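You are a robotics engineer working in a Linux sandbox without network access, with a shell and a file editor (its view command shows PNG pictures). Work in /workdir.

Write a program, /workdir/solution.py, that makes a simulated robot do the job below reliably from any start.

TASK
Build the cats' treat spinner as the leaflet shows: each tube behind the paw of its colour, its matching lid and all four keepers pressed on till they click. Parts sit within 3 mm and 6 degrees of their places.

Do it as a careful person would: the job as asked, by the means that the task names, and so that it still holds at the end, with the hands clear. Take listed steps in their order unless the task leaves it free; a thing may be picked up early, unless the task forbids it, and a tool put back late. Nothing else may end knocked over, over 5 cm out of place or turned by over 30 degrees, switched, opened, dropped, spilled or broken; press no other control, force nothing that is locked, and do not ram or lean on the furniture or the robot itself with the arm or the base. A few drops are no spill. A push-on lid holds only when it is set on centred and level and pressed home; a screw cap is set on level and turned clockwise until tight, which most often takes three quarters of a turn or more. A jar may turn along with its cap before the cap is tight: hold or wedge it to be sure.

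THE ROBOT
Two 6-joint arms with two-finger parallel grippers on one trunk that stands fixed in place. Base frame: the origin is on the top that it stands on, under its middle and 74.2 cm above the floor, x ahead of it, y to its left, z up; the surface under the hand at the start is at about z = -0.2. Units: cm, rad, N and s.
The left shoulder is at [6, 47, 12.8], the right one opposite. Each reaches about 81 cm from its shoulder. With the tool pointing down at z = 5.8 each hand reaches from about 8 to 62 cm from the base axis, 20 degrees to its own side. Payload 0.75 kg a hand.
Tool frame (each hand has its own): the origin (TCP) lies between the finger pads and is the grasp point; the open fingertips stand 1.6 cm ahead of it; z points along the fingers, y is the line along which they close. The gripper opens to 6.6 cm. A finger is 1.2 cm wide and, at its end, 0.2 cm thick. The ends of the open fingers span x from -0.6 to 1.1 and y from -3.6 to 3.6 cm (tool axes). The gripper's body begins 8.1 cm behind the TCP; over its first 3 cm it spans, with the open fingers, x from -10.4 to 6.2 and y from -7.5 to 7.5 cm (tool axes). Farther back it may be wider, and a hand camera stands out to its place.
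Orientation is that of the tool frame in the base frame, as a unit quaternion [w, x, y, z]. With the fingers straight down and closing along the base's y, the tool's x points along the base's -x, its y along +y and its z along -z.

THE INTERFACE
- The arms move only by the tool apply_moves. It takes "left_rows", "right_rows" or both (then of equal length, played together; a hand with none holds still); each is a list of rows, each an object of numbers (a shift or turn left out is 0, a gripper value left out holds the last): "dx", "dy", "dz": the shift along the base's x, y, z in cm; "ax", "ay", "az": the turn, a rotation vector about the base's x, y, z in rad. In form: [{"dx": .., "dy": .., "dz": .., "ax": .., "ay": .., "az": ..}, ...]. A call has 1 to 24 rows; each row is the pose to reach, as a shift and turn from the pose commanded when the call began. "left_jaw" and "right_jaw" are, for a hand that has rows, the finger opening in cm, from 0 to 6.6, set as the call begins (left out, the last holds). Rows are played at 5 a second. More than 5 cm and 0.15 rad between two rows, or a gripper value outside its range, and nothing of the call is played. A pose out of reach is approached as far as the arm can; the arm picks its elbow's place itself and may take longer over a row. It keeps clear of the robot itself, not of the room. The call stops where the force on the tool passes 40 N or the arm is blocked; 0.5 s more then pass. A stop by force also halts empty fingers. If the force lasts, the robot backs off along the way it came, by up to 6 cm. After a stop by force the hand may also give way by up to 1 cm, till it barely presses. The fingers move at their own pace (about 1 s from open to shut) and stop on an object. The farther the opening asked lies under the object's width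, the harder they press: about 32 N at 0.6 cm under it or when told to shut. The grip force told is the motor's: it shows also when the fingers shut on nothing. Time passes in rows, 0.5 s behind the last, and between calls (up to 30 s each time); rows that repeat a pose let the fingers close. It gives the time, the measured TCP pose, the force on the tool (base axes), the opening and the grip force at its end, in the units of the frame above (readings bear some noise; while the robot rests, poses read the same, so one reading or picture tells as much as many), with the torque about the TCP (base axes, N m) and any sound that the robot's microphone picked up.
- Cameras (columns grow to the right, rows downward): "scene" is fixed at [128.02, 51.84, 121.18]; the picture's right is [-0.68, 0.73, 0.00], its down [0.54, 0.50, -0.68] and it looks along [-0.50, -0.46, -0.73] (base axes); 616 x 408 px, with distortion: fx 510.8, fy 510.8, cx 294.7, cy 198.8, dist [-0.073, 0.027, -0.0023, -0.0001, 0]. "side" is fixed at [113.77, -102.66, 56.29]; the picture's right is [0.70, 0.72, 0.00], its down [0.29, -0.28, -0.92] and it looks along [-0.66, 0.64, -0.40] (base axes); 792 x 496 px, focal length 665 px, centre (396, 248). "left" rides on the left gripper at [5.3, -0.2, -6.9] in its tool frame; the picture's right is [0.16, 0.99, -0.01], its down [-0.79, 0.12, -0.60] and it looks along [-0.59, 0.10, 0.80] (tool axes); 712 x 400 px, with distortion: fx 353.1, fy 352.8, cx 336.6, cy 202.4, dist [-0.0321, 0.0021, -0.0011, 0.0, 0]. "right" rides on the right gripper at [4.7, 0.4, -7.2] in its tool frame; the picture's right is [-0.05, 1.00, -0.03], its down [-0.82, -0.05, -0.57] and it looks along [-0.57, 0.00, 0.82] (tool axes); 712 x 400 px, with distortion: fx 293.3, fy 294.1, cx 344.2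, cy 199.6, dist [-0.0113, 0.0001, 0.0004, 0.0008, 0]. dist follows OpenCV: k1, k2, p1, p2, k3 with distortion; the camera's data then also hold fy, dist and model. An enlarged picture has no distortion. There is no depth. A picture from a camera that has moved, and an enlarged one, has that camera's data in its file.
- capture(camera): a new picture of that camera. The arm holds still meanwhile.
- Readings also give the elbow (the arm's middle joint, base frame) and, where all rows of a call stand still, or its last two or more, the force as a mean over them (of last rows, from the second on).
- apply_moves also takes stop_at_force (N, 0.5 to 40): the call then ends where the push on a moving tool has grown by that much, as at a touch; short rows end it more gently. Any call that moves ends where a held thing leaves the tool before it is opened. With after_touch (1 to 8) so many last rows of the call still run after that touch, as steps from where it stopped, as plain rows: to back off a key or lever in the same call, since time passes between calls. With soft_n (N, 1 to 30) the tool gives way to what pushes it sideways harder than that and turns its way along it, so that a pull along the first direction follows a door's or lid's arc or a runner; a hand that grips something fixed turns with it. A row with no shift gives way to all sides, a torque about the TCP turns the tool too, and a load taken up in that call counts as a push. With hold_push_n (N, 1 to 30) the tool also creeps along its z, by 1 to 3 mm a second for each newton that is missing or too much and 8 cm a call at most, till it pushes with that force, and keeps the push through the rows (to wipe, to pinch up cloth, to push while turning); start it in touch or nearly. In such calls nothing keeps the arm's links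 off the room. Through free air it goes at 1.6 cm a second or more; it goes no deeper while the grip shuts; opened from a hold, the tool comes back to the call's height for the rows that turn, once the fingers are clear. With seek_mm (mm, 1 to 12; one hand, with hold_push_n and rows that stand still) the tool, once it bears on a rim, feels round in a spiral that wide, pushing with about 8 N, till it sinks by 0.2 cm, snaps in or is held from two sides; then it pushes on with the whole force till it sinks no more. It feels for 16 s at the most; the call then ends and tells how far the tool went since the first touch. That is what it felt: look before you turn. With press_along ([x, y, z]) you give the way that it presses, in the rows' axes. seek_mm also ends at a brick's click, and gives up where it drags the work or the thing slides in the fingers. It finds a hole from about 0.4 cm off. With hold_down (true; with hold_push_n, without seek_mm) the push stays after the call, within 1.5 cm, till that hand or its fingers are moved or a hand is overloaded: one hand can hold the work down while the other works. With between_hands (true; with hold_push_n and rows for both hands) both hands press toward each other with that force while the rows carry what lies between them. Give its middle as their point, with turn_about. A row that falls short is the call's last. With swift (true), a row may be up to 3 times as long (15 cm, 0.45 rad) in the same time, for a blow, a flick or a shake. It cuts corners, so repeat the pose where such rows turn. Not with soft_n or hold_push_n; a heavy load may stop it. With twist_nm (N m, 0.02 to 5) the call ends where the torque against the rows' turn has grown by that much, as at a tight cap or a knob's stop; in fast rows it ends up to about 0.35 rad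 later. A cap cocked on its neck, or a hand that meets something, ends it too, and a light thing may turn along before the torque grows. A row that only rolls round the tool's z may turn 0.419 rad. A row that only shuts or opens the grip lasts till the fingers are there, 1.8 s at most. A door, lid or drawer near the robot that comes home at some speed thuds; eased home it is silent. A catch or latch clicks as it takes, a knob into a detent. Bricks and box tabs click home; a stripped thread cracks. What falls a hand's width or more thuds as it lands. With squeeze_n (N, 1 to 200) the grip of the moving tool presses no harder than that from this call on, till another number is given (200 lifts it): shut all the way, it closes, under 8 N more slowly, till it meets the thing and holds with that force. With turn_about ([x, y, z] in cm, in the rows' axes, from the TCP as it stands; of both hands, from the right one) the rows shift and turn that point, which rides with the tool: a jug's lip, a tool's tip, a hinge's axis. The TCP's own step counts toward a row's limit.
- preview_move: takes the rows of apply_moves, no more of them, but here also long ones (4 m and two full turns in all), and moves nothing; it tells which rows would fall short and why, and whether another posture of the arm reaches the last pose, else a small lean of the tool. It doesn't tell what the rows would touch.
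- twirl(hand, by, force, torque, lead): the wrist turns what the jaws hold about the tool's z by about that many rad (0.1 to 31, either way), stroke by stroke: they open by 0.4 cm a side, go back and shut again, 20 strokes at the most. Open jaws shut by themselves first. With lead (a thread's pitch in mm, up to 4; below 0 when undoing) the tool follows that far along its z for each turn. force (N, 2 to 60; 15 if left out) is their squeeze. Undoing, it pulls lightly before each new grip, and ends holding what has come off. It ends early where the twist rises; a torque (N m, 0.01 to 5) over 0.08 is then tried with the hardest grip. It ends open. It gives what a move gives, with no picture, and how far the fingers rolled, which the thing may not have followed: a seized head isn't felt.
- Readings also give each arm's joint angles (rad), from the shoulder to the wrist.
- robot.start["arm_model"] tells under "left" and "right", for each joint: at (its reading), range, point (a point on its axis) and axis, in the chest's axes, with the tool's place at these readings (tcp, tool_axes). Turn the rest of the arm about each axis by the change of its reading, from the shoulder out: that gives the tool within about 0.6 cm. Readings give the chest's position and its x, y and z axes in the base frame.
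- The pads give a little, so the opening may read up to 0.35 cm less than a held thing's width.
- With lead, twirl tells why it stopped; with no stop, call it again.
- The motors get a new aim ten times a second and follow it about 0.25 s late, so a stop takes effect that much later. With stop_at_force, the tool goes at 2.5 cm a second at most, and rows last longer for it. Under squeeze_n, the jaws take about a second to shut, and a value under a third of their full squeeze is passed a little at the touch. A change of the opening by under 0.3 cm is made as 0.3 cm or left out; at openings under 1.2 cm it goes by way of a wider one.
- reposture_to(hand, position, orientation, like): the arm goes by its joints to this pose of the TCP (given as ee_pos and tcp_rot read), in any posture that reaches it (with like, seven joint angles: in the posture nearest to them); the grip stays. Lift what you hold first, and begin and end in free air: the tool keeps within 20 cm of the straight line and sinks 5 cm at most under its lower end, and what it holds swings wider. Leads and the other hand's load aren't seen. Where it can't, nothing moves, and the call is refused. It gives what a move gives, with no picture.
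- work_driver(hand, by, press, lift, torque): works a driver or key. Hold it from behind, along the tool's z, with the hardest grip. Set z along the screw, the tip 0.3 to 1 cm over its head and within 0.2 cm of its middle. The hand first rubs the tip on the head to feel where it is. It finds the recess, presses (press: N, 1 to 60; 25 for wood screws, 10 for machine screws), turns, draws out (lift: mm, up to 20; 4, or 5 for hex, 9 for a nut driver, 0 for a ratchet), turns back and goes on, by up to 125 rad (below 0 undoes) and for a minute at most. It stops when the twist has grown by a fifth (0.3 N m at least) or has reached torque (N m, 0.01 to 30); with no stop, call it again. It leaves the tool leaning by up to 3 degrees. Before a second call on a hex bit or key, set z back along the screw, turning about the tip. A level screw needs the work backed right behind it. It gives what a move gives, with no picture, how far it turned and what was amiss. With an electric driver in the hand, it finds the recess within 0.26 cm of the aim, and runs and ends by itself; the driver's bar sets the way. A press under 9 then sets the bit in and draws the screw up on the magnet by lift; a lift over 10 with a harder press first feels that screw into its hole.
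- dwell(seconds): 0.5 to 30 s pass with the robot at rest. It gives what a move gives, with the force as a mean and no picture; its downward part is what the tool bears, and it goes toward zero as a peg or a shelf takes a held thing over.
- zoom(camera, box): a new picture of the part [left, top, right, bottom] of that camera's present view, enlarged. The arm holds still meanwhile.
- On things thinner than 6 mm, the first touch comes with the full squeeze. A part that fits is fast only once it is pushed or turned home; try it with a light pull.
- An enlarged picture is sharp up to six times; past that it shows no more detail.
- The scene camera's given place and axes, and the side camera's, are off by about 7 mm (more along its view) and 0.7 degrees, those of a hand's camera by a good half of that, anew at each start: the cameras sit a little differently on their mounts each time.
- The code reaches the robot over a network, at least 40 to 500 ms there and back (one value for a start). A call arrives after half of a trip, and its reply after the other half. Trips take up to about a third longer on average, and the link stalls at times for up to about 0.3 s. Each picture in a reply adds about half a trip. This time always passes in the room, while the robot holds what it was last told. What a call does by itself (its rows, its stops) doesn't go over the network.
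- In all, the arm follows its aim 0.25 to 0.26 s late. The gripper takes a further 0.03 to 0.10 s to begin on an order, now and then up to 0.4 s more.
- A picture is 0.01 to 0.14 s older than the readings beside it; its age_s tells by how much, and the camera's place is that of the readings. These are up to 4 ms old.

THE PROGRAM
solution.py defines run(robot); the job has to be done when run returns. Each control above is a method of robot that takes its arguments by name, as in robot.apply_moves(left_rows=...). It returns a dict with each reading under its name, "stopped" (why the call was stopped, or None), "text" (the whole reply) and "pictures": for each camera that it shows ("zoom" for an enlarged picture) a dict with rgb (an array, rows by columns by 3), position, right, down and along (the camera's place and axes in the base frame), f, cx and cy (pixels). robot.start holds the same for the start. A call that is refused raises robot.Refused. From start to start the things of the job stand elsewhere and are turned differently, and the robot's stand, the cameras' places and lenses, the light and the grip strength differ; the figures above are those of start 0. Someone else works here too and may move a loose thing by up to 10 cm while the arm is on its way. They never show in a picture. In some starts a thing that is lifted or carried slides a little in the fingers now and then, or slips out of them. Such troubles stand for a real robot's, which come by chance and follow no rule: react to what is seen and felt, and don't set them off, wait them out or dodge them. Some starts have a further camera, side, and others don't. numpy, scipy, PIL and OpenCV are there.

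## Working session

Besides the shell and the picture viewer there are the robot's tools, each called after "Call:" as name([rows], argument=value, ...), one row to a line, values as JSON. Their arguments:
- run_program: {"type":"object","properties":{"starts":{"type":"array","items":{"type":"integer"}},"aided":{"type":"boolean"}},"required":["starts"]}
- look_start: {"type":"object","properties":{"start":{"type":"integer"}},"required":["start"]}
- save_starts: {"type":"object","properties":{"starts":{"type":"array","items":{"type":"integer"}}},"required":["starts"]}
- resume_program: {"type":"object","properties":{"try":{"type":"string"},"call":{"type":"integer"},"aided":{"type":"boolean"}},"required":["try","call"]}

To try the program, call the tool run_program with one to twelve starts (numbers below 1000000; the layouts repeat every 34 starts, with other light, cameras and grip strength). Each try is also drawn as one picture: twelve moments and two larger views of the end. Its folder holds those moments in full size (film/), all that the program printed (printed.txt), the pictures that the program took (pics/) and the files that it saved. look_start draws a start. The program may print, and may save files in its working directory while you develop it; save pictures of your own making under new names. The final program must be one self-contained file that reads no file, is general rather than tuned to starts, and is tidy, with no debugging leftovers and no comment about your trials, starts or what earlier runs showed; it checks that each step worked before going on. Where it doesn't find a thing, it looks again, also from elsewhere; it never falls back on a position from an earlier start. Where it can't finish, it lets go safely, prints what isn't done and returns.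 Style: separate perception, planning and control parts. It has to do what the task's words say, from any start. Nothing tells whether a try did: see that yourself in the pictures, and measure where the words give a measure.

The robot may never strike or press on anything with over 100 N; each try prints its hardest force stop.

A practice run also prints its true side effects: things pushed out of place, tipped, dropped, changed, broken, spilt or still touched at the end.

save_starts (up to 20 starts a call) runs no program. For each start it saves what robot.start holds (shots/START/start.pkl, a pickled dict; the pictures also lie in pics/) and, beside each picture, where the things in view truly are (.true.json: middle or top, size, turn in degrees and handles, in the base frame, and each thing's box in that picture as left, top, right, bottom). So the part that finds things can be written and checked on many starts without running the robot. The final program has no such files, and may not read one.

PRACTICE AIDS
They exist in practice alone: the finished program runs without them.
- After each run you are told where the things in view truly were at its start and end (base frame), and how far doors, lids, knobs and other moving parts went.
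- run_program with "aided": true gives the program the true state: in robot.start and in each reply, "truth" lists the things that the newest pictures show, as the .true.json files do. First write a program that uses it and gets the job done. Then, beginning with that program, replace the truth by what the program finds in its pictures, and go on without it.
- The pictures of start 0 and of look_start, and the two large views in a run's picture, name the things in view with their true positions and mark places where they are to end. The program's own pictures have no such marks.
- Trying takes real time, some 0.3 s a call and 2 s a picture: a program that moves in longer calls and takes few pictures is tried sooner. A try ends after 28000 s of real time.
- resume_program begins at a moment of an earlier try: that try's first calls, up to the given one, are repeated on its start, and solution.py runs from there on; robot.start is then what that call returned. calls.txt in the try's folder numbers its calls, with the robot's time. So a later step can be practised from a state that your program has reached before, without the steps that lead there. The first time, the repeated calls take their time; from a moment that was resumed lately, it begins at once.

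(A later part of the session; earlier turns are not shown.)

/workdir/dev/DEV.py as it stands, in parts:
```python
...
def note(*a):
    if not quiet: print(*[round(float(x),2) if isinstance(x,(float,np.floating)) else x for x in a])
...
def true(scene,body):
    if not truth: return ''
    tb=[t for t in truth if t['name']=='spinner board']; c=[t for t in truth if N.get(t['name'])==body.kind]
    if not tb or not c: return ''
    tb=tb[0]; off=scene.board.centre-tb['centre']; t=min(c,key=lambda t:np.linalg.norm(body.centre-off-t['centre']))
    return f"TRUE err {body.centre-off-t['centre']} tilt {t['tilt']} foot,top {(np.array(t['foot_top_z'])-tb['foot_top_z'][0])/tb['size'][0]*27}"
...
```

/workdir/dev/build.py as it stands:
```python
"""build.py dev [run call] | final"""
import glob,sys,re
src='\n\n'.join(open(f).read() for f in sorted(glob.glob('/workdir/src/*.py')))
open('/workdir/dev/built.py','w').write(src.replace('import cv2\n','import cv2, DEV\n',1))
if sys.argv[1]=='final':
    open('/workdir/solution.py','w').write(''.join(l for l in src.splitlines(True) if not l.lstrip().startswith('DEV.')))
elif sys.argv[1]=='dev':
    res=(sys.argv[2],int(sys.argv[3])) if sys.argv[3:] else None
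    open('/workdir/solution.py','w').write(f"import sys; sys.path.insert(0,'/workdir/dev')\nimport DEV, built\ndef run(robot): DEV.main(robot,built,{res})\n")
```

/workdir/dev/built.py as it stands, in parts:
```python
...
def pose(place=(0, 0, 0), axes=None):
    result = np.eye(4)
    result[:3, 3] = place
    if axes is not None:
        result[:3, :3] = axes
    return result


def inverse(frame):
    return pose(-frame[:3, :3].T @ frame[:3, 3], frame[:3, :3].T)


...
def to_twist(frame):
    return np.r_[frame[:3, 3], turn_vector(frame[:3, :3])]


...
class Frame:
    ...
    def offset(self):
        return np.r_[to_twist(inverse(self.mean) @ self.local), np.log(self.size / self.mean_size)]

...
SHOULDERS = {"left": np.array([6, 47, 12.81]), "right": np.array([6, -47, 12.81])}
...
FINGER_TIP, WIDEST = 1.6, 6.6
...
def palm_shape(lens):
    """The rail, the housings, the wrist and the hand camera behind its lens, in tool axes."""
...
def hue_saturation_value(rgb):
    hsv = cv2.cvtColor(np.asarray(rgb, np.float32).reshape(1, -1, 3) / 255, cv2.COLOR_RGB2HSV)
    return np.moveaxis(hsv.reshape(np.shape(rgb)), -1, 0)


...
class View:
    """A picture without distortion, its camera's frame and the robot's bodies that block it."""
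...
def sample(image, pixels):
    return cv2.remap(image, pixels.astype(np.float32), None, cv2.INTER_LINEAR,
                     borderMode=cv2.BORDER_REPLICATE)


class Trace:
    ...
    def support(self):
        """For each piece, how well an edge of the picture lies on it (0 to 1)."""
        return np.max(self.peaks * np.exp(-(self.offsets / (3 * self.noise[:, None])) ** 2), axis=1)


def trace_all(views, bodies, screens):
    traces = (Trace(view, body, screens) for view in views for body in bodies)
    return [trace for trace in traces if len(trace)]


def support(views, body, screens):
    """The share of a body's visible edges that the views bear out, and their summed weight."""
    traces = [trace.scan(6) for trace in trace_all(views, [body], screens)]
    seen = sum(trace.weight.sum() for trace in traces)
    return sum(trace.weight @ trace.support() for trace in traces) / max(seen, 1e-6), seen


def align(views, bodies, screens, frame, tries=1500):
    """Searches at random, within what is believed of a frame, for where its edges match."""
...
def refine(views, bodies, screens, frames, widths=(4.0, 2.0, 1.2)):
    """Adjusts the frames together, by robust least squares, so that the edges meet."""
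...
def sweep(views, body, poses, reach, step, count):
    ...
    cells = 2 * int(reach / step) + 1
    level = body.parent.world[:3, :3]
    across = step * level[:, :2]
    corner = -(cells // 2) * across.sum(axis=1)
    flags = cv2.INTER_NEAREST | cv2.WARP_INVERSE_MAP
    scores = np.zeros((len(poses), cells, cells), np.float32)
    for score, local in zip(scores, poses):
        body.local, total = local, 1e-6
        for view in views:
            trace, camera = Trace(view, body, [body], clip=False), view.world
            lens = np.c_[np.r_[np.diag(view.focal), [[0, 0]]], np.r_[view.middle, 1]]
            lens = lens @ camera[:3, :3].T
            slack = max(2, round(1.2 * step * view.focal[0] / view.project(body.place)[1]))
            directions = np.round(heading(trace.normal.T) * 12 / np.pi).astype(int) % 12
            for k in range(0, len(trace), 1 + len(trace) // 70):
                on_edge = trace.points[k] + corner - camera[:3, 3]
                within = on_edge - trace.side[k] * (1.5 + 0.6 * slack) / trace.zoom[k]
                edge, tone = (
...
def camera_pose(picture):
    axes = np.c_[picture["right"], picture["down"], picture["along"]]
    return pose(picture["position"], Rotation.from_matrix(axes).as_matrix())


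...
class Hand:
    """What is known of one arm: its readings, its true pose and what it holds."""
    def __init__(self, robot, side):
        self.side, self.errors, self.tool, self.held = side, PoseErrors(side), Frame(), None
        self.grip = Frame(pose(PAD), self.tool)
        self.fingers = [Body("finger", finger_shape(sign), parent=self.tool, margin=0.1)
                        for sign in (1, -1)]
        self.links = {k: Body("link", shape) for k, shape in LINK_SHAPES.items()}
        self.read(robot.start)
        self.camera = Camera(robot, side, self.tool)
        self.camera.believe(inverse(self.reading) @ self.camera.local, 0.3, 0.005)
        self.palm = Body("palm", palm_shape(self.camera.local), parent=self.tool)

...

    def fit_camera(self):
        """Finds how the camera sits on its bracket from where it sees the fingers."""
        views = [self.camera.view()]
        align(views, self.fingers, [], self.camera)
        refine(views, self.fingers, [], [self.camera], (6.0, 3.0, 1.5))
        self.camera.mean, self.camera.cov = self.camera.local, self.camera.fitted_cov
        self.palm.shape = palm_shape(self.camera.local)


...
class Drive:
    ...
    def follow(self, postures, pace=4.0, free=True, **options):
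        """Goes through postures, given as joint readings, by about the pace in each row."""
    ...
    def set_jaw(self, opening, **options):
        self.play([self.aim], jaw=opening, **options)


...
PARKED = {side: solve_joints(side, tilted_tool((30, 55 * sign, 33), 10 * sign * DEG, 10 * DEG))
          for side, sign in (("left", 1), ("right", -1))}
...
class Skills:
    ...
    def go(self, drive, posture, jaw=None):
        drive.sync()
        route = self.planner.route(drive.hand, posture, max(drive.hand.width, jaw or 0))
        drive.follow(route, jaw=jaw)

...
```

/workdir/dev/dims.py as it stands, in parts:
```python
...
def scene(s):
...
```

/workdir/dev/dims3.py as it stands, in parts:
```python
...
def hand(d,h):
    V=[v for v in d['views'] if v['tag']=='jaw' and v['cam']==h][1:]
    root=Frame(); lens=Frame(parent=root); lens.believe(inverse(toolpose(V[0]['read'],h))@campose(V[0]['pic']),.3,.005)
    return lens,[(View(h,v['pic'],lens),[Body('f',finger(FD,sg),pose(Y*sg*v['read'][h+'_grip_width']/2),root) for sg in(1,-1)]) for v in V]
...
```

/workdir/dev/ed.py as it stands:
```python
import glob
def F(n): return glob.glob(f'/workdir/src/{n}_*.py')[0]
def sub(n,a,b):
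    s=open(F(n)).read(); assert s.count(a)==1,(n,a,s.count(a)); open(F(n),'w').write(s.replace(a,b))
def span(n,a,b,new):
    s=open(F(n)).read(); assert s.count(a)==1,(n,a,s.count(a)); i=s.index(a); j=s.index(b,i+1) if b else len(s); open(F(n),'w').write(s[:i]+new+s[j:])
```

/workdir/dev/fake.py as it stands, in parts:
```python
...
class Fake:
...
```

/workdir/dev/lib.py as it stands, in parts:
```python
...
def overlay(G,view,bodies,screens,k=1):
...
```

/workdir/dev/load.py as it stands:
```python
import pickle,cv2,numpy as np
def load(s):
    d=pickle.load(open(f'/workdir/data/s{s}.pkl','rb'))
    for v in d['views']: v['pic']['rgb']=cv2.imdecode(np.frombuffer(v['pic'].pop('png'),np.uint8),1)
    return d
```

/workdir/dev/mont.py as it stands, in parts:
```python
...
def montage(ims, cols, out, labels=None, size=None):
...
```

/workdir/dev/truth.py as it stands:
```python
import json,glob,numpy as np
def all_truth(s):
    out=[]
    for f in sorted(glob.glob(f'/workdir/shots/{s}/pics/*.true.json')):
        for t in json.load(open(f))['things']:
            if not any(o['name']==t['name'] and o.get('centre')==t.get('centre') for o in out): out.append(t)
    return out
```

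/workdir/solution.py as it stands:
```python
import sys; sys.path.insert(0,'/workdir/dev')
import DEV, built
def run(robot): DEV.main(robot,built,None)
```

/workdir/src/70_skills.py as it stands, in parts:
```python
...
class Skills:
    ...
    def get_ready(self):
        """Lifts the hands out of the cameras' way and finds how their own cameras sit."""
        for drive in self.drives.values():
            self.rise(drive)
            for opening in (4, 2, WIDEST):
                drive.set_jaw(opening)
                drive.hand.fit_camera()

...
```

```bash
cd /workdir; dev/sum
```

```text
024_start1020 
   [c0 l0] WEED tube [47.41 33. 5.98] .31 46.59
   s=.97 bR33 bR12 lL33> 
   [c84 l9] Trouble: the fingers missed the lid.
   [c104 l9] GONE lid [58.01 38.64 -.54] .37
   [c115 l9] FOUND (array([57.97, 38.67, -.55]), .62, 'TRUE err [.22 1.09 -.07] tilt 0 foot,top [.53 1.79]') [np.float64(.48681444898770154
   lL24> 
   [c123 l12] Trouble: the fingers missed the lid.
   [c139 l12] GONE lid [59.88 26.28 -.49] .0
   [c139 l12] GONE lid [59.96 19.22 -.51] .07
   [c139 l12] GONE tube [47.53 33.06 5.89] .07
   [c139 l12] GONE lid [58.09 38.39 -.57] .04
   [c150 l12] FOUND (array([49.32, 32.7 , 5.91]), .54, 'TRUE err [.05 .95 .14] tilt 0 foot,top [.53 10.55]') [np.float64(.5514235616660932
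   [c150 l13] FOUND (array([58.67, 21.68, -.56]), .42, 'TRUE err [.3 .73 -.08] tilt 0 foot,top [.53 1.79]') [.72
   [c150 l14] FOUND (array([61.78, 17.55, -.57]), 1.14, 'TRUE err [.42 .68 -.09] tilt 0 foot,top [.53 1.79]') [.69
   [c150 l15] FOUND (array([59.68, 38.07, -.55]), .72, 'TRUE err [.33 1.11 -.07] tilt 0 foot,top [.53 1.79]') [np.float64(.6520866675495807
   uR42 uR24 uR12 uR0 tL24!W48 tL42 <423:.0 stopped in row 7 (left hand): the held thing left the tool; the com> 
   [c413 l58] Trouble: th ..... a dark keeper is not in its place.
   [c786 l76] Not done: a dark keeper is not in its place.
   [c786 l76] Not done: a yellow lid is not in its place.
   [c786 l76] Not done: a orange lid is not in its place.
   [c786 l76] Not done: a teal lid is not in its place.
   END calls 853 real 1952 cpu 663
024_start1023 
   [c0 l0] WEED upright [41.19 -43.11 -.32] .19 10.4
   [c0 l0] WEED tube [41.12 23.9 6.94] .27 70.97
   s=1.09 bR12 lL0> lR12 
   [c125 l16] Trouble: the lid is not seen where it should be.
   [c143 l16] GONE lid [49.92 -60.41 -.92] .28
   [c155 l16] FOUND None [.34, .34]
   [c155 l17] FOUND None [.35, .31]
   [c155 l18] FOUND (array([34.95, -56.11, 1.4]), np.float64(84.3419035177796), 'TRUE err [-14.34 2.91 1.59] tilt 0 foot,top [. 1.3]') [np.float64(.4741442543964969
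   uR24!B25!B26 uR24 uR24 uR12 tL24> tR33 tL33 tL24 
   [c514 l74] Trouble: the tube is not seen where it should be.
   [c519 l74] GONE lid [52.45 11.68 -.37] .38
   [c519 l74] GONE lid [34.95 -56.75 1.4] .11
   [c519 l74] held .32 [.01 -.01 -.01 -.01 .01 -.03]
   [c531 l75] Trouble: the tube is not seen where it should be.
   [c535 l75] held .34 [-.02 -.01 .01 . -.01 .01]
   [c563 l78] FOUND None [.32, .24]
   [c563 l79] FOUND None [.33, .29]
   [c563 l80] FOUND (array([52.42, 11.7 , -.36]), 1.32, 'TRUE err [.07 .26 -.05] tilt 0 foot,top [.47 1.77]') [np.float64(.473961351109913
   [c563 l81] FOUND None [.23, .19]
   [c563 l82] FOUND None [.24, .26]
   [c563 l83] FOUND None [.27, .30]
   [c563 l84] FOUND None [.36 ..... a dark keeper is not in its place.
   [c675 l91] Not done: a dark keeper is not in its place.
   [c675 l91] Not done: a yellow lid is not in its place.
   [c675 l91] Not done: a orange lid is not in its place.
   [c675 l91] Not done: a teal lid is not in its place.
   END calls 752 real 1373 cpu 279
024_start1025 
   [c0 l0] WEED tube [40.54 13.24 6.56] .35 162.94
   s=1.01 ['tube'] 
   [c46 l1] FOUND None [.43, .25]
   [c113 l2] FOUND None [.43, .25]
   [c180 l3] FOUND None [.43, .25]
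   [c180 l4] FOUND None [.39, .0]
   [c251 l5] FOUND None [.42, .25]
   [c320 l6] FOUND None [.42, .26]
   [c387 l7] FOUND None [.42, .25]
   [c455 l8] FOUND None [.42, .25]
   [c522 l9] FOUND None [.43, .25]
   [c522 l10] FOUND None [.36, .17]
   [c592 l11] FOUND None [.42, .25]
   [c659 l12] FOUND None [.43, .25]
   [c726 l13] FOUND None [.41, .24]
   [c726 l14] FOUND None [.35, .10]
   [c796 l15] FOUND None [.42, .25]
   [c796 l16] FOUND None [.34, .17]
   [c866 l17] FOUND None [.42, .25]
   [c933 l18] FOUND None [.43, .25]
   [c933 l19] Not done: a wood upright is not in its place.
   [c933 l19] Not done: a wood upright is not in its place.
   [c933 l19] Not done: a wood upright is not in its place.
   [c933 l19] Not done: a wood upright is not in its place.
   [c933 l19] Not done: a yellow tube is not in its place.
   [c933 l19] Not done: a orange tube is not in its place.
   [c933 l19] Not done: a teal tube is not in its place.
   [c933 l19] Not done: a dark keeper is not in its place.
   [c933 l19] Not ..... dark keeper is not in its place.
   [c933 l19] Not done: a dark keeper is not in its place.
   [c933 l19] Not done: a yellow lid is not in its place.
   [c933 l19] Not done: a orange lid is not in its place.
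   [c933 l19] Not done: a teal lid is not in its place.
   END calls 1000 real 3423 cpu 1420
024_start1026 s=1.0 bL12 uR33 uR12 uR0 uR0 tL12 tL24 tL33 kR42p14 kR24p18 kR12p14 kR0p14 lL12!W87!W88!B88!W89!W90p9 lL24p9 lL33!B105p14 END calls 684 real 1103 cpu 133
```

```bash
cd /workdir; python3 -c "
import cv2
for f in ['024_start1025/look/001.jpg','024_start1025/look/002.jpg','024_start1020/look/001.jpg']: print(cv2.imread('runs/'+f).shape)"; cat dev/mont.py; grep -E "^adopt|glance" runs/024_start1025/log.txt | head -28 | cut -c1-100
```

```text
(1984, 2376, 3)
(496, 2376, 3)
(1984, 2376, 3)
import sys, numpy as np
from PIL import Image, ImageDraw
def montage(ims, cols, out, labels=None, size=None):
    ims=[Image.open(i).convert('RGB') if isinstance(i,str) else (Image.fromarray(i) if isinstance(i,np.ndarray) else i) for i in ims]
    if size: ims=[i.resize((size,int(i.height*size/i.width)),Image.LANCZOS) for i in ims]
    w=max(i.width for i in ims); h=max(i.height for i in ims)
    rows=(len(ims)+cols-1)//cols
    M=Image.new('RGB',(w*cols,h*rows))
    d=ImageDraw.Draw(M)
    for k,i in enumerate(ims):
        M.paste(i,((k%cols)*w,(k//cols)*h))
        if labels:
            x,y=(k%cols)*w,(k//cols)*h
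            d.rectangle([x,y,x+6*len(str(labels[k]))+6,y+13],fill=(0,0,0)); d.text((x+3,y+1),str(labels[k]),fill=(255,255,0))
    M.save(out)
if __name__=='__main__':
    out=sys.argv[1]; cols=int(sys.argv[2]); size=int(sys.argv[3]) or None
    fs=sys.argv[4:]
    montage(fs,cols,out,[f[-34:] for f in fs],size)
adopt tray [0.47 0.27 0.23] [ 49.99 -45.06  -0.4 ]
adopt upright [0.71 0.67 0.63] [ 44.02 -37.49   0.13]
adopt upright [0.67 0.67 0.63] [ 44.17 -41.61   0.13]
adopt upright [0.73 0.63 0.43] [ 43.85 -48.08   0.13]
adopt upright [0.7  0.43 0.35] [ 43.53 -54.55   0.13]
adopt keeper [0.66 0.65 0.63] [ 55.15 -55.12   1.84]
adopt keeper [0.65 0.63 0.55] [ 55.83 -38.07   1.74]
adopt keeper [0.69 0.55 0.25] [ 54.3  -42.6    1.87]
adopt keeper [0.64 0.28 0.21] [ 54.05 -47.55   1.79]
adopt tray [0.54 0.48 0.45] [49.82 22.79 -0.5 ]
adopt tube [0.53 0.12 0.12] [44.96 31.84  6.68]
adopt tube [0.65 0.37 0.28] [46.95 21.48  6.69]
adopt tube [0.38 0.07] [40.58 13.63  6.69]
adopt lid [0.56 0.17 0.14] [56.99 32.64 -0.03]
adopt lid [0.54 0.24 0.2 ] [55.04 12.58 -0.02]
adopt lid [0.36 0.14 0.13] [55.25 20.12 -0.02]
adopt leaflet [0.56 0.42 0.38] [ 28.81 -17.02  -0.63]
adopt basket [0.3  0.25 0.24] [ 33.54 -74.89  -0.63]
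adopt tube [0.38 0.06] [40.54 13.24  6.54]
glance left 0.79 347.45 [ 0.4  -0.21 -0.44  1.93 -1.56  4.99]
glance left 0.63 644.78 [ 0.1  -0.39 -0.5   1.52 -1.54  4.  ]
glance right 0.77 343.33 [ 0.47 -0.25 -0.33 -0.99  1.9   0.27]
glance right 0.74 299.77 [ 0.66 -0.43 -0.31 -0.76  1.87  0.65]
adopt tube [0.43 0.26] [40.6  13.17  6.58]
adopt tube [0.44 0.25] [40.61 13.17  6.58]
adopt tube [0.43 0.26] [40.61 13.17  6.58]
adopt tube [0.39 0.  ] [ 21.   -31.14   5.96]
adopt tube [0.43 0.26] [40.6  13.17  6.58]
```

View /workdir/runs/024_start1025/look/002.jpg

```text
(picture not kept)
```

```bash
cd /workdir; python3 -c "
import json;d=json.load(open('shots/5/pics/000_scene.true.json'));print(str(d)[:700])"; dev/x <<'E'
import json
rows=[]
for n in range(34):
  for c in ('scene','side'):
    im=cv2.imread(f'../shots/{n}/pics/000_{c}.png')[...,::-1].astype(np.float32); T=json.load(open(f'../shots/{n}/pics/000_{c}.true.json')); T=T['things'] if isinstance(T,dict) else T
    tb=[t for t in T if t['name']=='treat tube']; ld=[t for t in T if t['name']=='tube lid']
    if len(tb)<3 or len(ld)<3: continue
    def crop(t,m):
        l,u,r,b=[v for k,v in t.items() if 'box' in k][0]; w,h=r-l,b-u; return im[max(0,int(u+m*h)):int(b-m*h)+1,max(0,int(l+m*w)):int(r-m*w)+1].reshape(-1,3)
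    px=im.reshape(-1,3); h,s,v=hue_saturation_value(px); lo=px.min(1)
    w=px[(lo>np.percentile(lo,97))&(px.max(1)<250)]; w=np.median(w,0) if len(w)>50 else np.ones(3); w=w/w.mean()
    cs=[crop(t,.38) for t in tb]+[crop(t,.2) for t in ld]
    if min(map(len,cs))==0: continue
    cols=np.array([np.median(x,0) for x in cs])
    rows.append(np.r_[n,w,hue_saturation_value(cols)[:2].ravel(),hue_saturation_value(cols/w)[:2].ravel()])
rows=np.array(rows); print(len(rows)); q=np.percentile(rows,[0,4,15,50,85,96,100],axis=0); print(q[:,1:4]); print(np.c_[q[:,4:10],q[:,16:22]].round()); print(np.c_[q[:,10:16],q[:,22:28]])
E
```

```text
{'time_s': 0.0, 'things': [{'name': 'spinner board', 'centre': [44.2, -12.7, 0.4], 'size': [27.4, 13.2, 2.6], 'yaw': 100.0, 'tilt': 0, 'foot_top_z': [-0.9, 1.7], 'box': [256, 182, 371, 253]}, {'name': 'slotted upright', 'centre': [43.6, -55.0, 6.2], 'size': [1.4, 3.6, 13.2], 'yaw': -93.0, 'tilt': 0, 'foot_top_z': [-0.4, 12.8], 'box': [202, 116, 218, 155]}, {'name': 'slotted upright', 'centre': [43.9, -48.5, 6.2], 'size': [1.4, 3.6, 13.2], 'yaw': -93.0, 'tilt': 0, 'foot_top_z': [-0.4, 12.8], 'box': [214, 123, 231, 163]}, {'name': 'slotted upright', 'centre': [44.2, -42.0, 6.2], 'size': [1.4, 3.6, 13.2], 'yaw': -95.0, 'tilt': 0, 'foot_top_z': [-0.4, 12.8], 'box': [228, 132, 242, 172]}, {'name'
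68
[[0.96 0.96 0.86]
 [0.99 0.99 0.88]
 [1.   1.   0.91]
 [1.03 1.01 0.95]
 [1.07 1.03 0.99]
 [1.1  1.05 1.01]
 [1.13 1.07 1.02]]
[[ 24.  20.  35. 164.  18.  33.  24.  19.  36. 164.  18.  34.]
 [128.  20.  38. 167.  21.  41. 136.  21.  39. 177.  20.  44.]
 [145.  23.  40. 173.  24.  45. 156.  23.  41. 182.  24.  49.]
 [169.  25.  44. 181.  30.  54. 179.  25.  45. 187.  30.  55.]
 [182.  30.  50. 189.  36.  60. 188.  29.  49. 194.  33.  64.]
 [188.  32.  51. 190.  39.  65. 191.  32.  54. 196.  36.  70.]
 [190.  47. 184. 193.  43.  81. 195.  46. 189. 197.  43.  82.]]
[[0.32 0.68 0.28 0.32 0.25 0.17 0.33 0.62 0.22 0.37 0.25 0.13]
 [0.34 0.74 0.66 0.38 0.33 0.28 0.38 0.72 0.66 0.4  0.26 0.21]
 [0.39 0.79 0.77 0.42 0.45 0.37 0.4  0.77 0.75 0.47 0.41 0.33]
 [0.51 0.85 0.84 0.52 0.6  0.5  0.52 0.83 0.84 0.55 0.55 0.46]
 [0.59 0.9  0.92 0.61 0.73 0.66 0.63 0.9  0.91 0.62 0.71 0.62]
 [0.68 0.94 0.97 0.65 0.79 0.73 0.71 0.94 0.97 0.66 0.77 0.71]
 [0.79 1.   0.98 0.67 0.84 0.76 0.77 0.99 0.98 0.69 0.82 0.73]]
```

```bash
cd /workdir; W=170 dev/log 024_start1020 'route|^plan|ckpt' | head -42; python3 dev/mont.py view/a.png 1 1500 runs/024_start1020/look/00{8,9}.jpg runs/024_start1020/look/012.jpg
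```

```text
runs/024_start1020
WEED tube [47.41 33. 5.98] .31 46.59
 drawn 1 survey
glance left .52 514.06 [.95 2.4 .71 -2.13 1.71 -1.53]
glance left .7 428.69 [1.02 .96 .47 -1.91 1.65 -1.02]
glance right .7 609.15 [1.11 .83 .02 .95 -.45 .16]
glance right .71 397.48 [.46 1.73 .14 .82 -.3 -.24]
paws [-29205.27 8418.56 29.09]
size .97 ['yellow', 'orange', 'teal'] lacking []
board stays 42.39
board plan 12.1 [-7.5 -1.5 .]
GRIP board wood right tilt 33.0 w 5.35 [-6.8 .33 2.97] 12.1 True
 look 2 c50 t=71 own .75/224 tool [.68 .63 .32] board [.91 .88 .81]
 look 3 c54 t=74 own .74/193 tool [-.05 .06 -.02] board [.92 .89 .79]
 width 5.21 5.35 open 6.15
 look 4 c66 t=91 own .69/273 tool [.1 .03 -.11] board [.93 .9 .83] moved .16
 BOARD off goal [.36 -.35 -1.1]
board stays 10.15
board plan 8.62 [-1.5 -. -8.95]
GRIP board wood right tilt 12.0 w 5.35 [-6.8 .12 3.19] 8.62 True
 look 5 c70 t=97 own .74/213 tool [.02 . -.1] board [.92 .91 .87]
 look 6 c74 t=100 own .73/180 tool [.02 .01 -.03] board [.92 .9 .87]
 width 5.21 5.35 open 6.15
 look 7 c84 t=112 own .76/219 tool [.03 -.01 -.07] board [.94 .89 .87]
 BOARD off goal [-.13 .09 .47]
board stays 7.41
board plan 7.41 False
depot .57 [34. -38. -1.]
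GRIP lid teal left tilt 33.0 w 4.33 [. .52 1.91] 3.16 False
 look 8 c90 t=138 own .53/469 tool [-.69 -.06 .1] tray [.86 .85 .02] lid [.85 .86 .61]
 look 9 c94 t=141 own .54/442 tool [.04 -.07 .08] tray [.83 .88 .03] lid [.85 .83 .6]
 width 3.75 4.33 open 6.53
Trouble: the fingers missed the lid.
GONE lid [58.01 38.64 -.54] .37
astray [np.float64(.52), np.float64(.52), np.float64(.52)]
FOUND (array([57.97, 38.67, -.55]), np.float64(.62751535601291), 'TRUE err [.22 1.09 -.07] tilt 0 foot,top [.53 1.79]') [np.float64(.48681444898770154), np.float64(.35100
 drawn 10 astray
GRIP lid teal left tilt 24.0 w 4.33 [.1 .37 1.96] 3.65 False
 look 11 c129 t=194 own .58/600 tool [-.28 -.15 .26] tray [.9 .88 .03] lid [.86 .86 .74]
 look 12 c133 t=196 own .53/502 tool [-.01 -.1 .07] tray [.88 .86 .08] lid [.85 .85 .7]
 width .0 4.33 open 6.53
Trouble: the fingers missed the lid.
```

View /workdir/view/a.png

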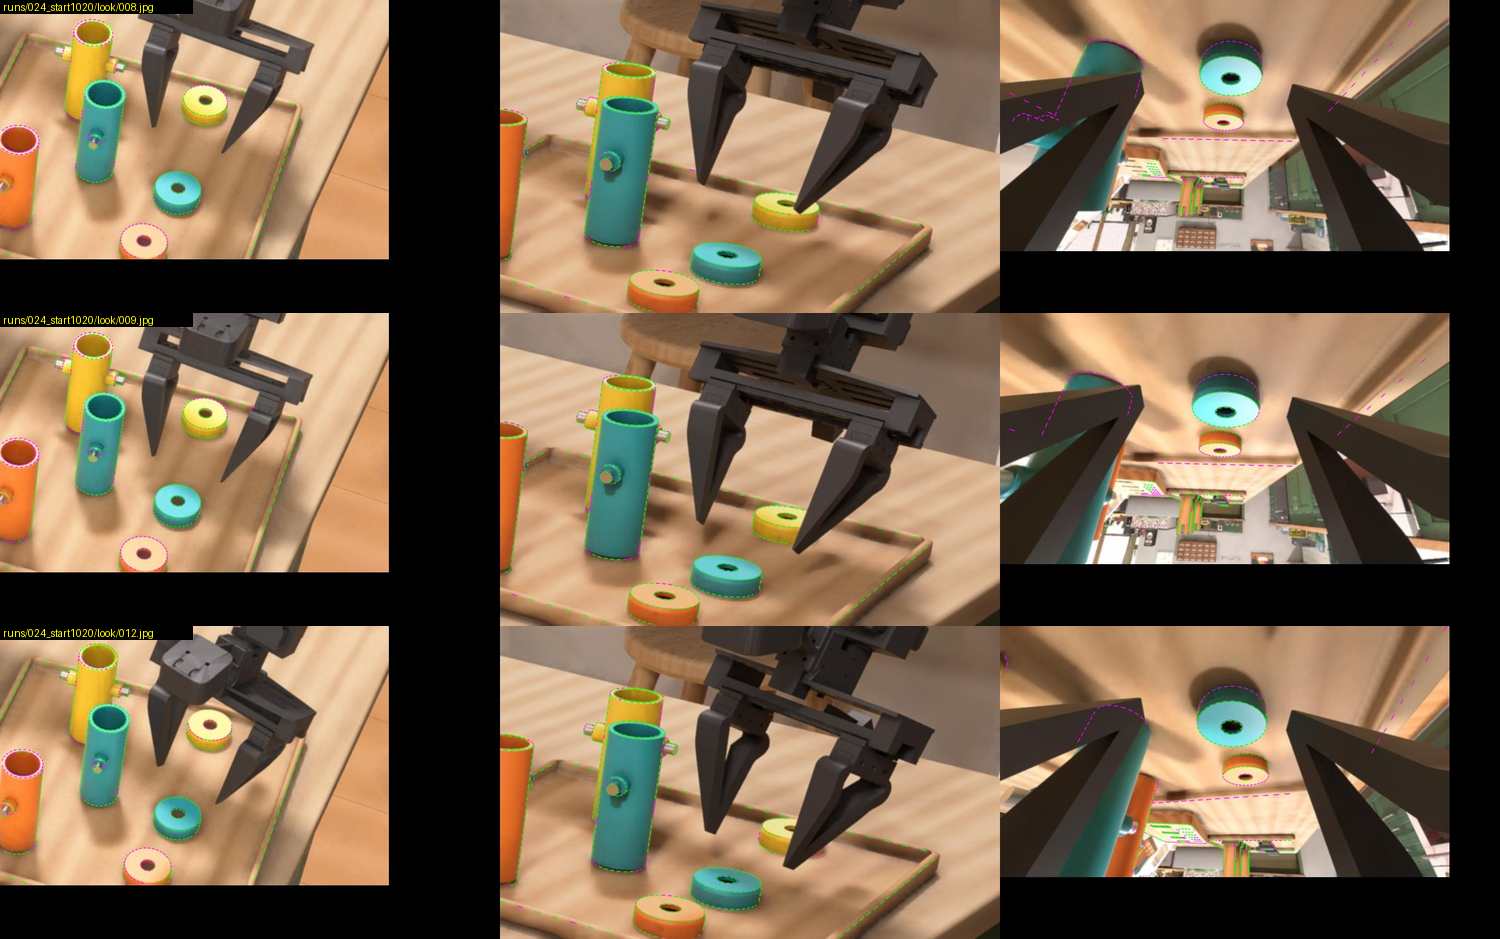

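```bash
cd /workdir; python3 -c "
import cv2,numpy as np
a=cv2.imread('runs/024_start1020/look/001.jpg'); cv2.imwrite('view/a.png',np.vstack([a[496:992,792:],a[992:1392,:1584]]))"; grep -h "^glance" runs/02[0-4]*/log.txt | awk '{printf "%s %s %s; ", substr($2,1,1),$3,int($4)} NR%4==0{print ""}'
```

```text
l 0.61 631; l 0.63 387; r 0.75 403; r 0.8 338; 
l 0.64 554; l 0.75 354; r 0.69 410; r 0.75 343; 
l 0.61 631; l 0.63 388; r 0.75 409; r 0.8 339; 
l 0.62 548; l 0.69 370; r 0.78 332; r 0.73 263; 
l 0.67 450; l 0.75 361; r 0.83 247; r 0.78 299; 
l 0.63 557; l 0.75 351; r 0.71 404; r 0.75 362; 
l 0.64 631; l 0.63 387; r 0.74 407; r 0.8 339; 
l 0.63 549; l 0.69 369; r 0.77 331; r 0.74 263; 
l 0.52 514; l 0.7 428; r 0.7 609; r 0.71 397; 
l 0.58 503; l 0.66 413; r 0.72 282; r 0.62 354; 
l 0.79 347; l 0.63 644; r 0.77 343; r 0.74 299; 
l 0.7 393; l 0.78 338; r 0.72 328; r 0.8 312; 
```

View /workdir/view/a.png

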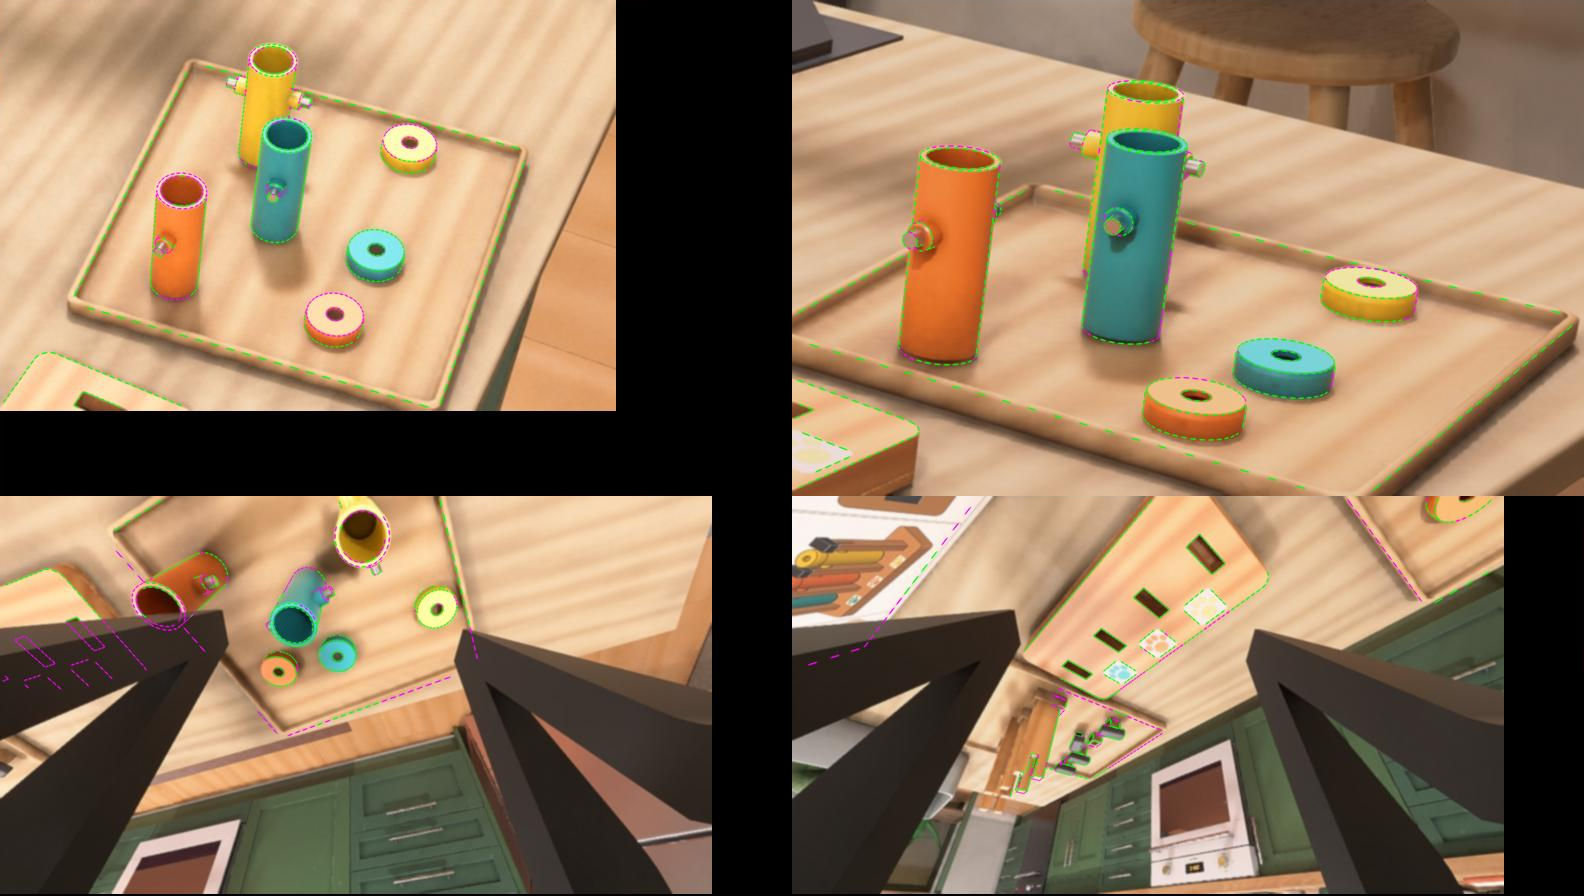

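```bash
cd /workdir; ls runs/024_start1020/pics | head -14 | tr '\n' ' '; cat runs/024_start1020/pics/003*.json | cut -c1-400; head -8 runs/024_start1020/calls.txt | cut -c1-150; dev/x <<'E'
import json,os
for r in ('024_start1020','024_start1023','024_start1025','024_start1026','022_start1001','022_start1002','021_start1003'):
    c=min(int(os.path.basename(f)[:-4]) for f in glob.glob(f'../runs/{r}/ckpt/*')); J=ck(r,c)
    print(r,[h.camera.offset()[:6].round(2).tolist()[:0]+(to_twist(inverse(inverse(pose(s[h.side+'_ee_pos'],Rotation.from_quat(np.roll(s[h.side+'_tcp_rot'],-1)).as_matrix()))@camera_pose(h.camera.data))@h.camera.local)*[1,1,1,57,57,57]).round(2).tolist() if 0 else (h.camera.local[:3,3].round(2).tolist(),np.sqrt(np.diag(h.camera.cov)[:3]).round(2).tolist()) for h in J.scene.hands.values()])
J=ck('024_start1020',min(int(os.path.basename(f)[:-4]) for f in glob.glob('../runs/024_start1020/ckpt/*'))); ims=[]
fs=sorted(glob.glob('../runs/024_start1020/pics/*zoom*.png'))[:6]; print(fs)
for f,side,w in zip(fs,['left']*3+['right']*3,(4,2,6.6)*2):
    h=J.scene.hands[side]; d=json.load(open(f[:-3]+'json')); d['rgb']=cv2.imread(f)[...,::-1]
    for g,s in zip(h.fingers,(1,-1)): g.local=pose(s*w/2*Y)
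    ims.append(overlay(DEV.G,View(d,h.camera,()),h.fingers,[]))
montage(ims,3,'../view/a.png',size=560)
E
```

```text
000_left.json 000_left.png 000_right.json 000_right.png 000_scene.json 000_scene.png 000_side.json 000_side.png 004_zoom.json 004_zoom.png 007_zoom.json 007_zoom.png 009_zoom.json 009_zoom.png 1 2.2 s apply_moves
2 3.1 s reposture_to
3 4.4 s apply_moves
4 4.6 s zoom
5 5.8 s apply_moves
6 5.9 s zoom
7 7.5 s apply_moves
8 7.7 s zoom
024_start1020 [([4.69, -0.41, -6.93], [0.05, 0.05, 0.08]), ([5.09, 0.54, -6.68], [0.03, 0.03, 0.02])]
024_start1023 [([4.85, -0.45, -6.5], [0.03, 0.03, 0.02]), ([4.37, 0.26, -6.76], [0.03, 0.03, 0.02])]
024_start1025 [([5.22, -0.07, -7.11], [0.03, 0.03, 0.02]), ([5.65, 0.88, -7.49], [0.04, 0.03, 0.02])]
024_start1026 [([4.31, -0.98, -7.12], [0.03, 0.03, 0.02]), ([4.48, 0.38, -6.91], [0.03, 0.03, 0.02])]
022_start1001 [([5.45, 0.01, -7.08], [0.03, 0.03, 0.02]), ([4.44, -0.3, -7.05], [0.03, 0.03, 0.02])]
022_start1002 [([4.43, -0.53, -7.33], [0.03, 0.03, 0.02]), ([4.46, 0.75, -7.19], [0.03, 0.03, 0.02])]
021_start1003 [([4.41, -0.57, -7.18], [0.03, 0.03, 0.02]), ([4.71, 0.83, -7.19], [0.03, 0.03, 0.02])]
['../runs/024_start1020/pics/004_zoom.png', '../runs/024_start1020/pics/007_zoom.png', '../runs/024_start1020/pics/009_zoom.png', '../runs/024_start1020/pics/014_zoom.png', '../runs/024_start1020/pics/016_zoom.png', '../runs/024_start1020/pics/018_zoom.png']cat: 'runs/024_start1020/pics/003*.json': No such file or directory
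```

View /workdir/view/a.png

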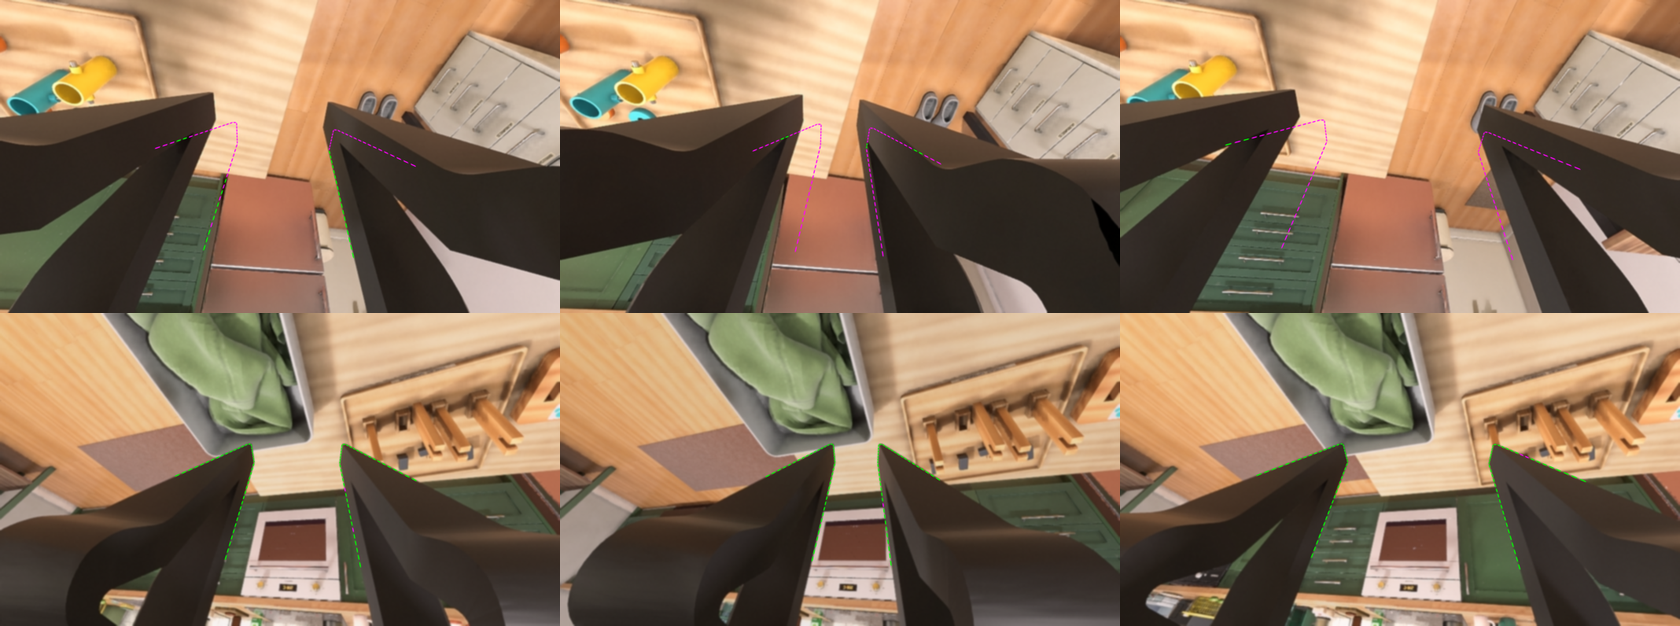

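```bash
cd /workdir/dev; python3 - <<'E'
from ed import *
span(35,'    def fit_camera(',None,'''    def finger_view(self):
        """A picture by the hand's camera that keeps the fingers as they are now."""
        return self.camera.view(blinds=[copy.copy(finger) for finger in self.fingers])

    def fit_camera(self, views):
        """Finds how the camera sits on its bracket from where it sees the fingers."""
        camera, trials, fingers = self.camera, [], {view: view.blinds for view in views}
        for view in views:
            view.blinds = ()
        for view in views:
            camera.local = camera.mean
            align([view], fingers[view], [], camera, 6000)
            refine([view], fingers[view], [], [camera], (6.0, 3.0, 1.5))
            shares = [support([each], finger, [])[0] for each in views for finger in fingers[each]]
            trials.append((np.mean(shares), camera.local))
        share, camera.local = max(trials, key=lambda trial: trial[0])
        DEV.note('camera', self.side, np.array([t[0] for t in trials]), camera.offset()[:3])
        if share > 0.6:
            for view in views:
                refine([view], fingers[view], [], [camera], (3.0, 1.5))
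                camera.mean, camera.cov = camera.local, camera.fitted_cov
            self.palm.shape = palm_shape(camera.local)
        return share > 0.6
''')
span(35,'    def finger_view(','        for view in views:\n            camera.local','''    def finger_view(self):
        """A picture by the hand's camera, with the fingers as they are now."""
        return self.camera.view(), [copy.copy(finger) for finger in self.fingers]

    def fit_camera(self, fingers):
        """Finds how the camera sits on its bracket, given the fingers in each of some views."""
        camera, trials, views = self.camera, [], list(fingers)
''')
sub(35,"self.camera.local, 0.3, 0.005)","self.camera.local, 0.4, 0.006)")
span(70,'''            for opening in (4, 2, WIDEST):''','''    def go(''','''            views = []
            for nod in (0, 0.3, -0.3):
                if nod:
                    drive.follow([PARKED[drive.side] + (0, 0, 0, 0, nod, 3 * nod)])
                for opening in (4, 2, WIDEST):
                    drive.set_jaw(opening)
                    views.append(drive.hand.finger_view())
                if drive.hand.fit_camera(dict(views)):
                    break

''')
E
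python3 build.py dev; ./x <<'E'
import json,os
from fake import Fake
def pic(f): d=json.load(open(f[:-3]+'json')); d['rgb']=cv2.imread(f)[...,::-1]; return d
r='../runs/024_start1020/pics/'; print(list(pic(r+'000_left.png')))
R=Fake(0,True); R.start['pictures']['left']=pic(r+'000_left.png'); h=Hand(R,'left'); F={}
for f,w in zip(sorted(glob.glob(r+'*zoom*.png')),(4,2,6.6)):
    for g,s in zip(h.fingers,(1,-1)): g.local=pose(s*w/2*Y)
    F[View(pic(f),h.camera,())]=[copy.copy(g) for g in h.fingers]
h.fit_camera(F); print(h.camera.local[:3,3])
for v,fs in F.items():
    for t in trace_all([v],fs,[]):
        c=sample(v.rgb,(t.pixels-3*t.normal)[None])[0]; H,S,V=hue_saturation_value(c); print(np.percentile(S*V,[50,90,100]),np.percentile(V,[50,90,100]),end=';')
DEV.quiet=True; out=[]; off=[]
for n in range(34):
    R=Fake(n,True)
    for side in SHOULDERS:
        h=Hand(R,side); v,fs=h.finger_view(); m=h.camera.mean; h.fit_camera({v:fs}); out.append(np.mean([support([v],f,[])[0] for f in fs])); off.append(to_twist(inverse(m)@h.camera.local))
print(); print(np.sort(out)[:20],np.std(off,0)*[1,1,1,57,57,57])
E
```

```text
['position', 'right', 'down', 'along', 'f', 'cx', 'cy', 'fy', 'dist', 'model', 'age_s', 'rgb']
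camera left [0. 0. 0.] [0. 0. 0.]
[ 2.62 58.5  -4.76]

[0.19 0.22 0.22 0.23 0.34 0.35 0.48 0.59 0.6  0.61 0.66 0.67 0.73 0.74 0.75 0.75 0.76 0.78 0.78 0.79] [0.25 0.23 0.46 0.1  0.11 0.23]
```

```bash
cd /workdir/dev; ./x <<'E'
from fake import Fake
DEV.quiet=True; ims=[]
for n in range(34):
    R=Fake(n,True)
    for side in SHOULDERS:
        h=Hand(R,side); v,fs=h.finger_view(); m=h.camera.mean; h.fit_camera({v:fs}); s=np.mean([support([v],f,[])[0] for f in fs])
        if s<.6: ims.append(overlay(DEV.G,v,fs,[])); print(n,side,round(s,2),h.camera.offset()[:3],end='; ')
montage(ims,3,'../view/a.png',size=450)
E
```

```text
8 left 0.48 [-0.08  0.77  0.79]; 9 right 0.34 [-0.04  0.41 -0.4 ]; 15 left 0.19 [0.23 0.13 0.17]; 15 right 0.23 [0.61 0.4  0.68]; 17 left 0.22 [-0.47  0.05  0.38]; 17 right 0.59 [0.25 0.03 0.4 ]; 18 left 0.6 [0.09 0.49 0.16]; 22 left 0.35 [-0.26  0.31 -0.06]; 32 left 0.22 [0.28 0.75 1.02]; 
```

View /workdir/view/a.png

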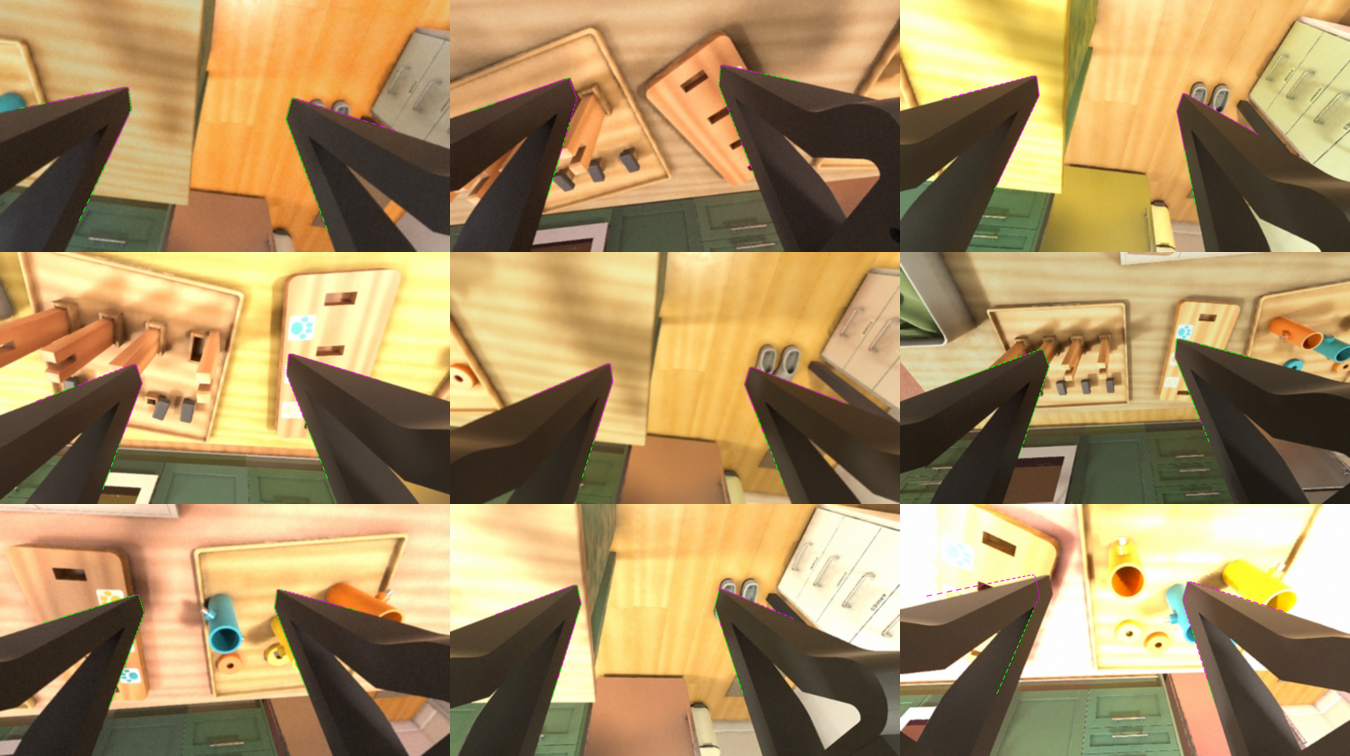

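```bash
cd /workdir/dev; ./x <<'E'
import json
rows=[]
for n in range(34):
  for c in ('scene','side','left'):
    im=cv2.imread(f'../shots/{n}/pics/000_{c}.png')[...,::-1]; T=json.load(open(f'../shots/{n}/pics/000_{c}.true.json'))['things']
    b=np.array([t['box'] for t in T if t['name'] in('treat tube','tube lid')])
    if len(b)<5: continue
    l,u=np.maximum(b[:,:2].min(0)-6,0); r,d=b[:,2:].max(0)+6; cr=im[u:d,l:r]; rows.append((np.median(cr.mean(2)),f'{n}{c}',cv2.resize(cr,(200,170),interpolation=cv2.INTER_CUBIC)))
rows.sort(key=lambda r:r[0]); print(len(rows)); rows=rows[:7]+rows[-21:]
montage([r[2] for r in rows],7,'../view/a.png',[r[1] for r in rows])
E
```

```text
Traceback (most recent call last):
  File "/workdir/dev/_x5184.py", line 7, in <module>
    b=np.array([t['box'] for t in T if t['name'] in('treat tube','tube lid')])
                ~^^^^^^^
KeyError: 'box'
```

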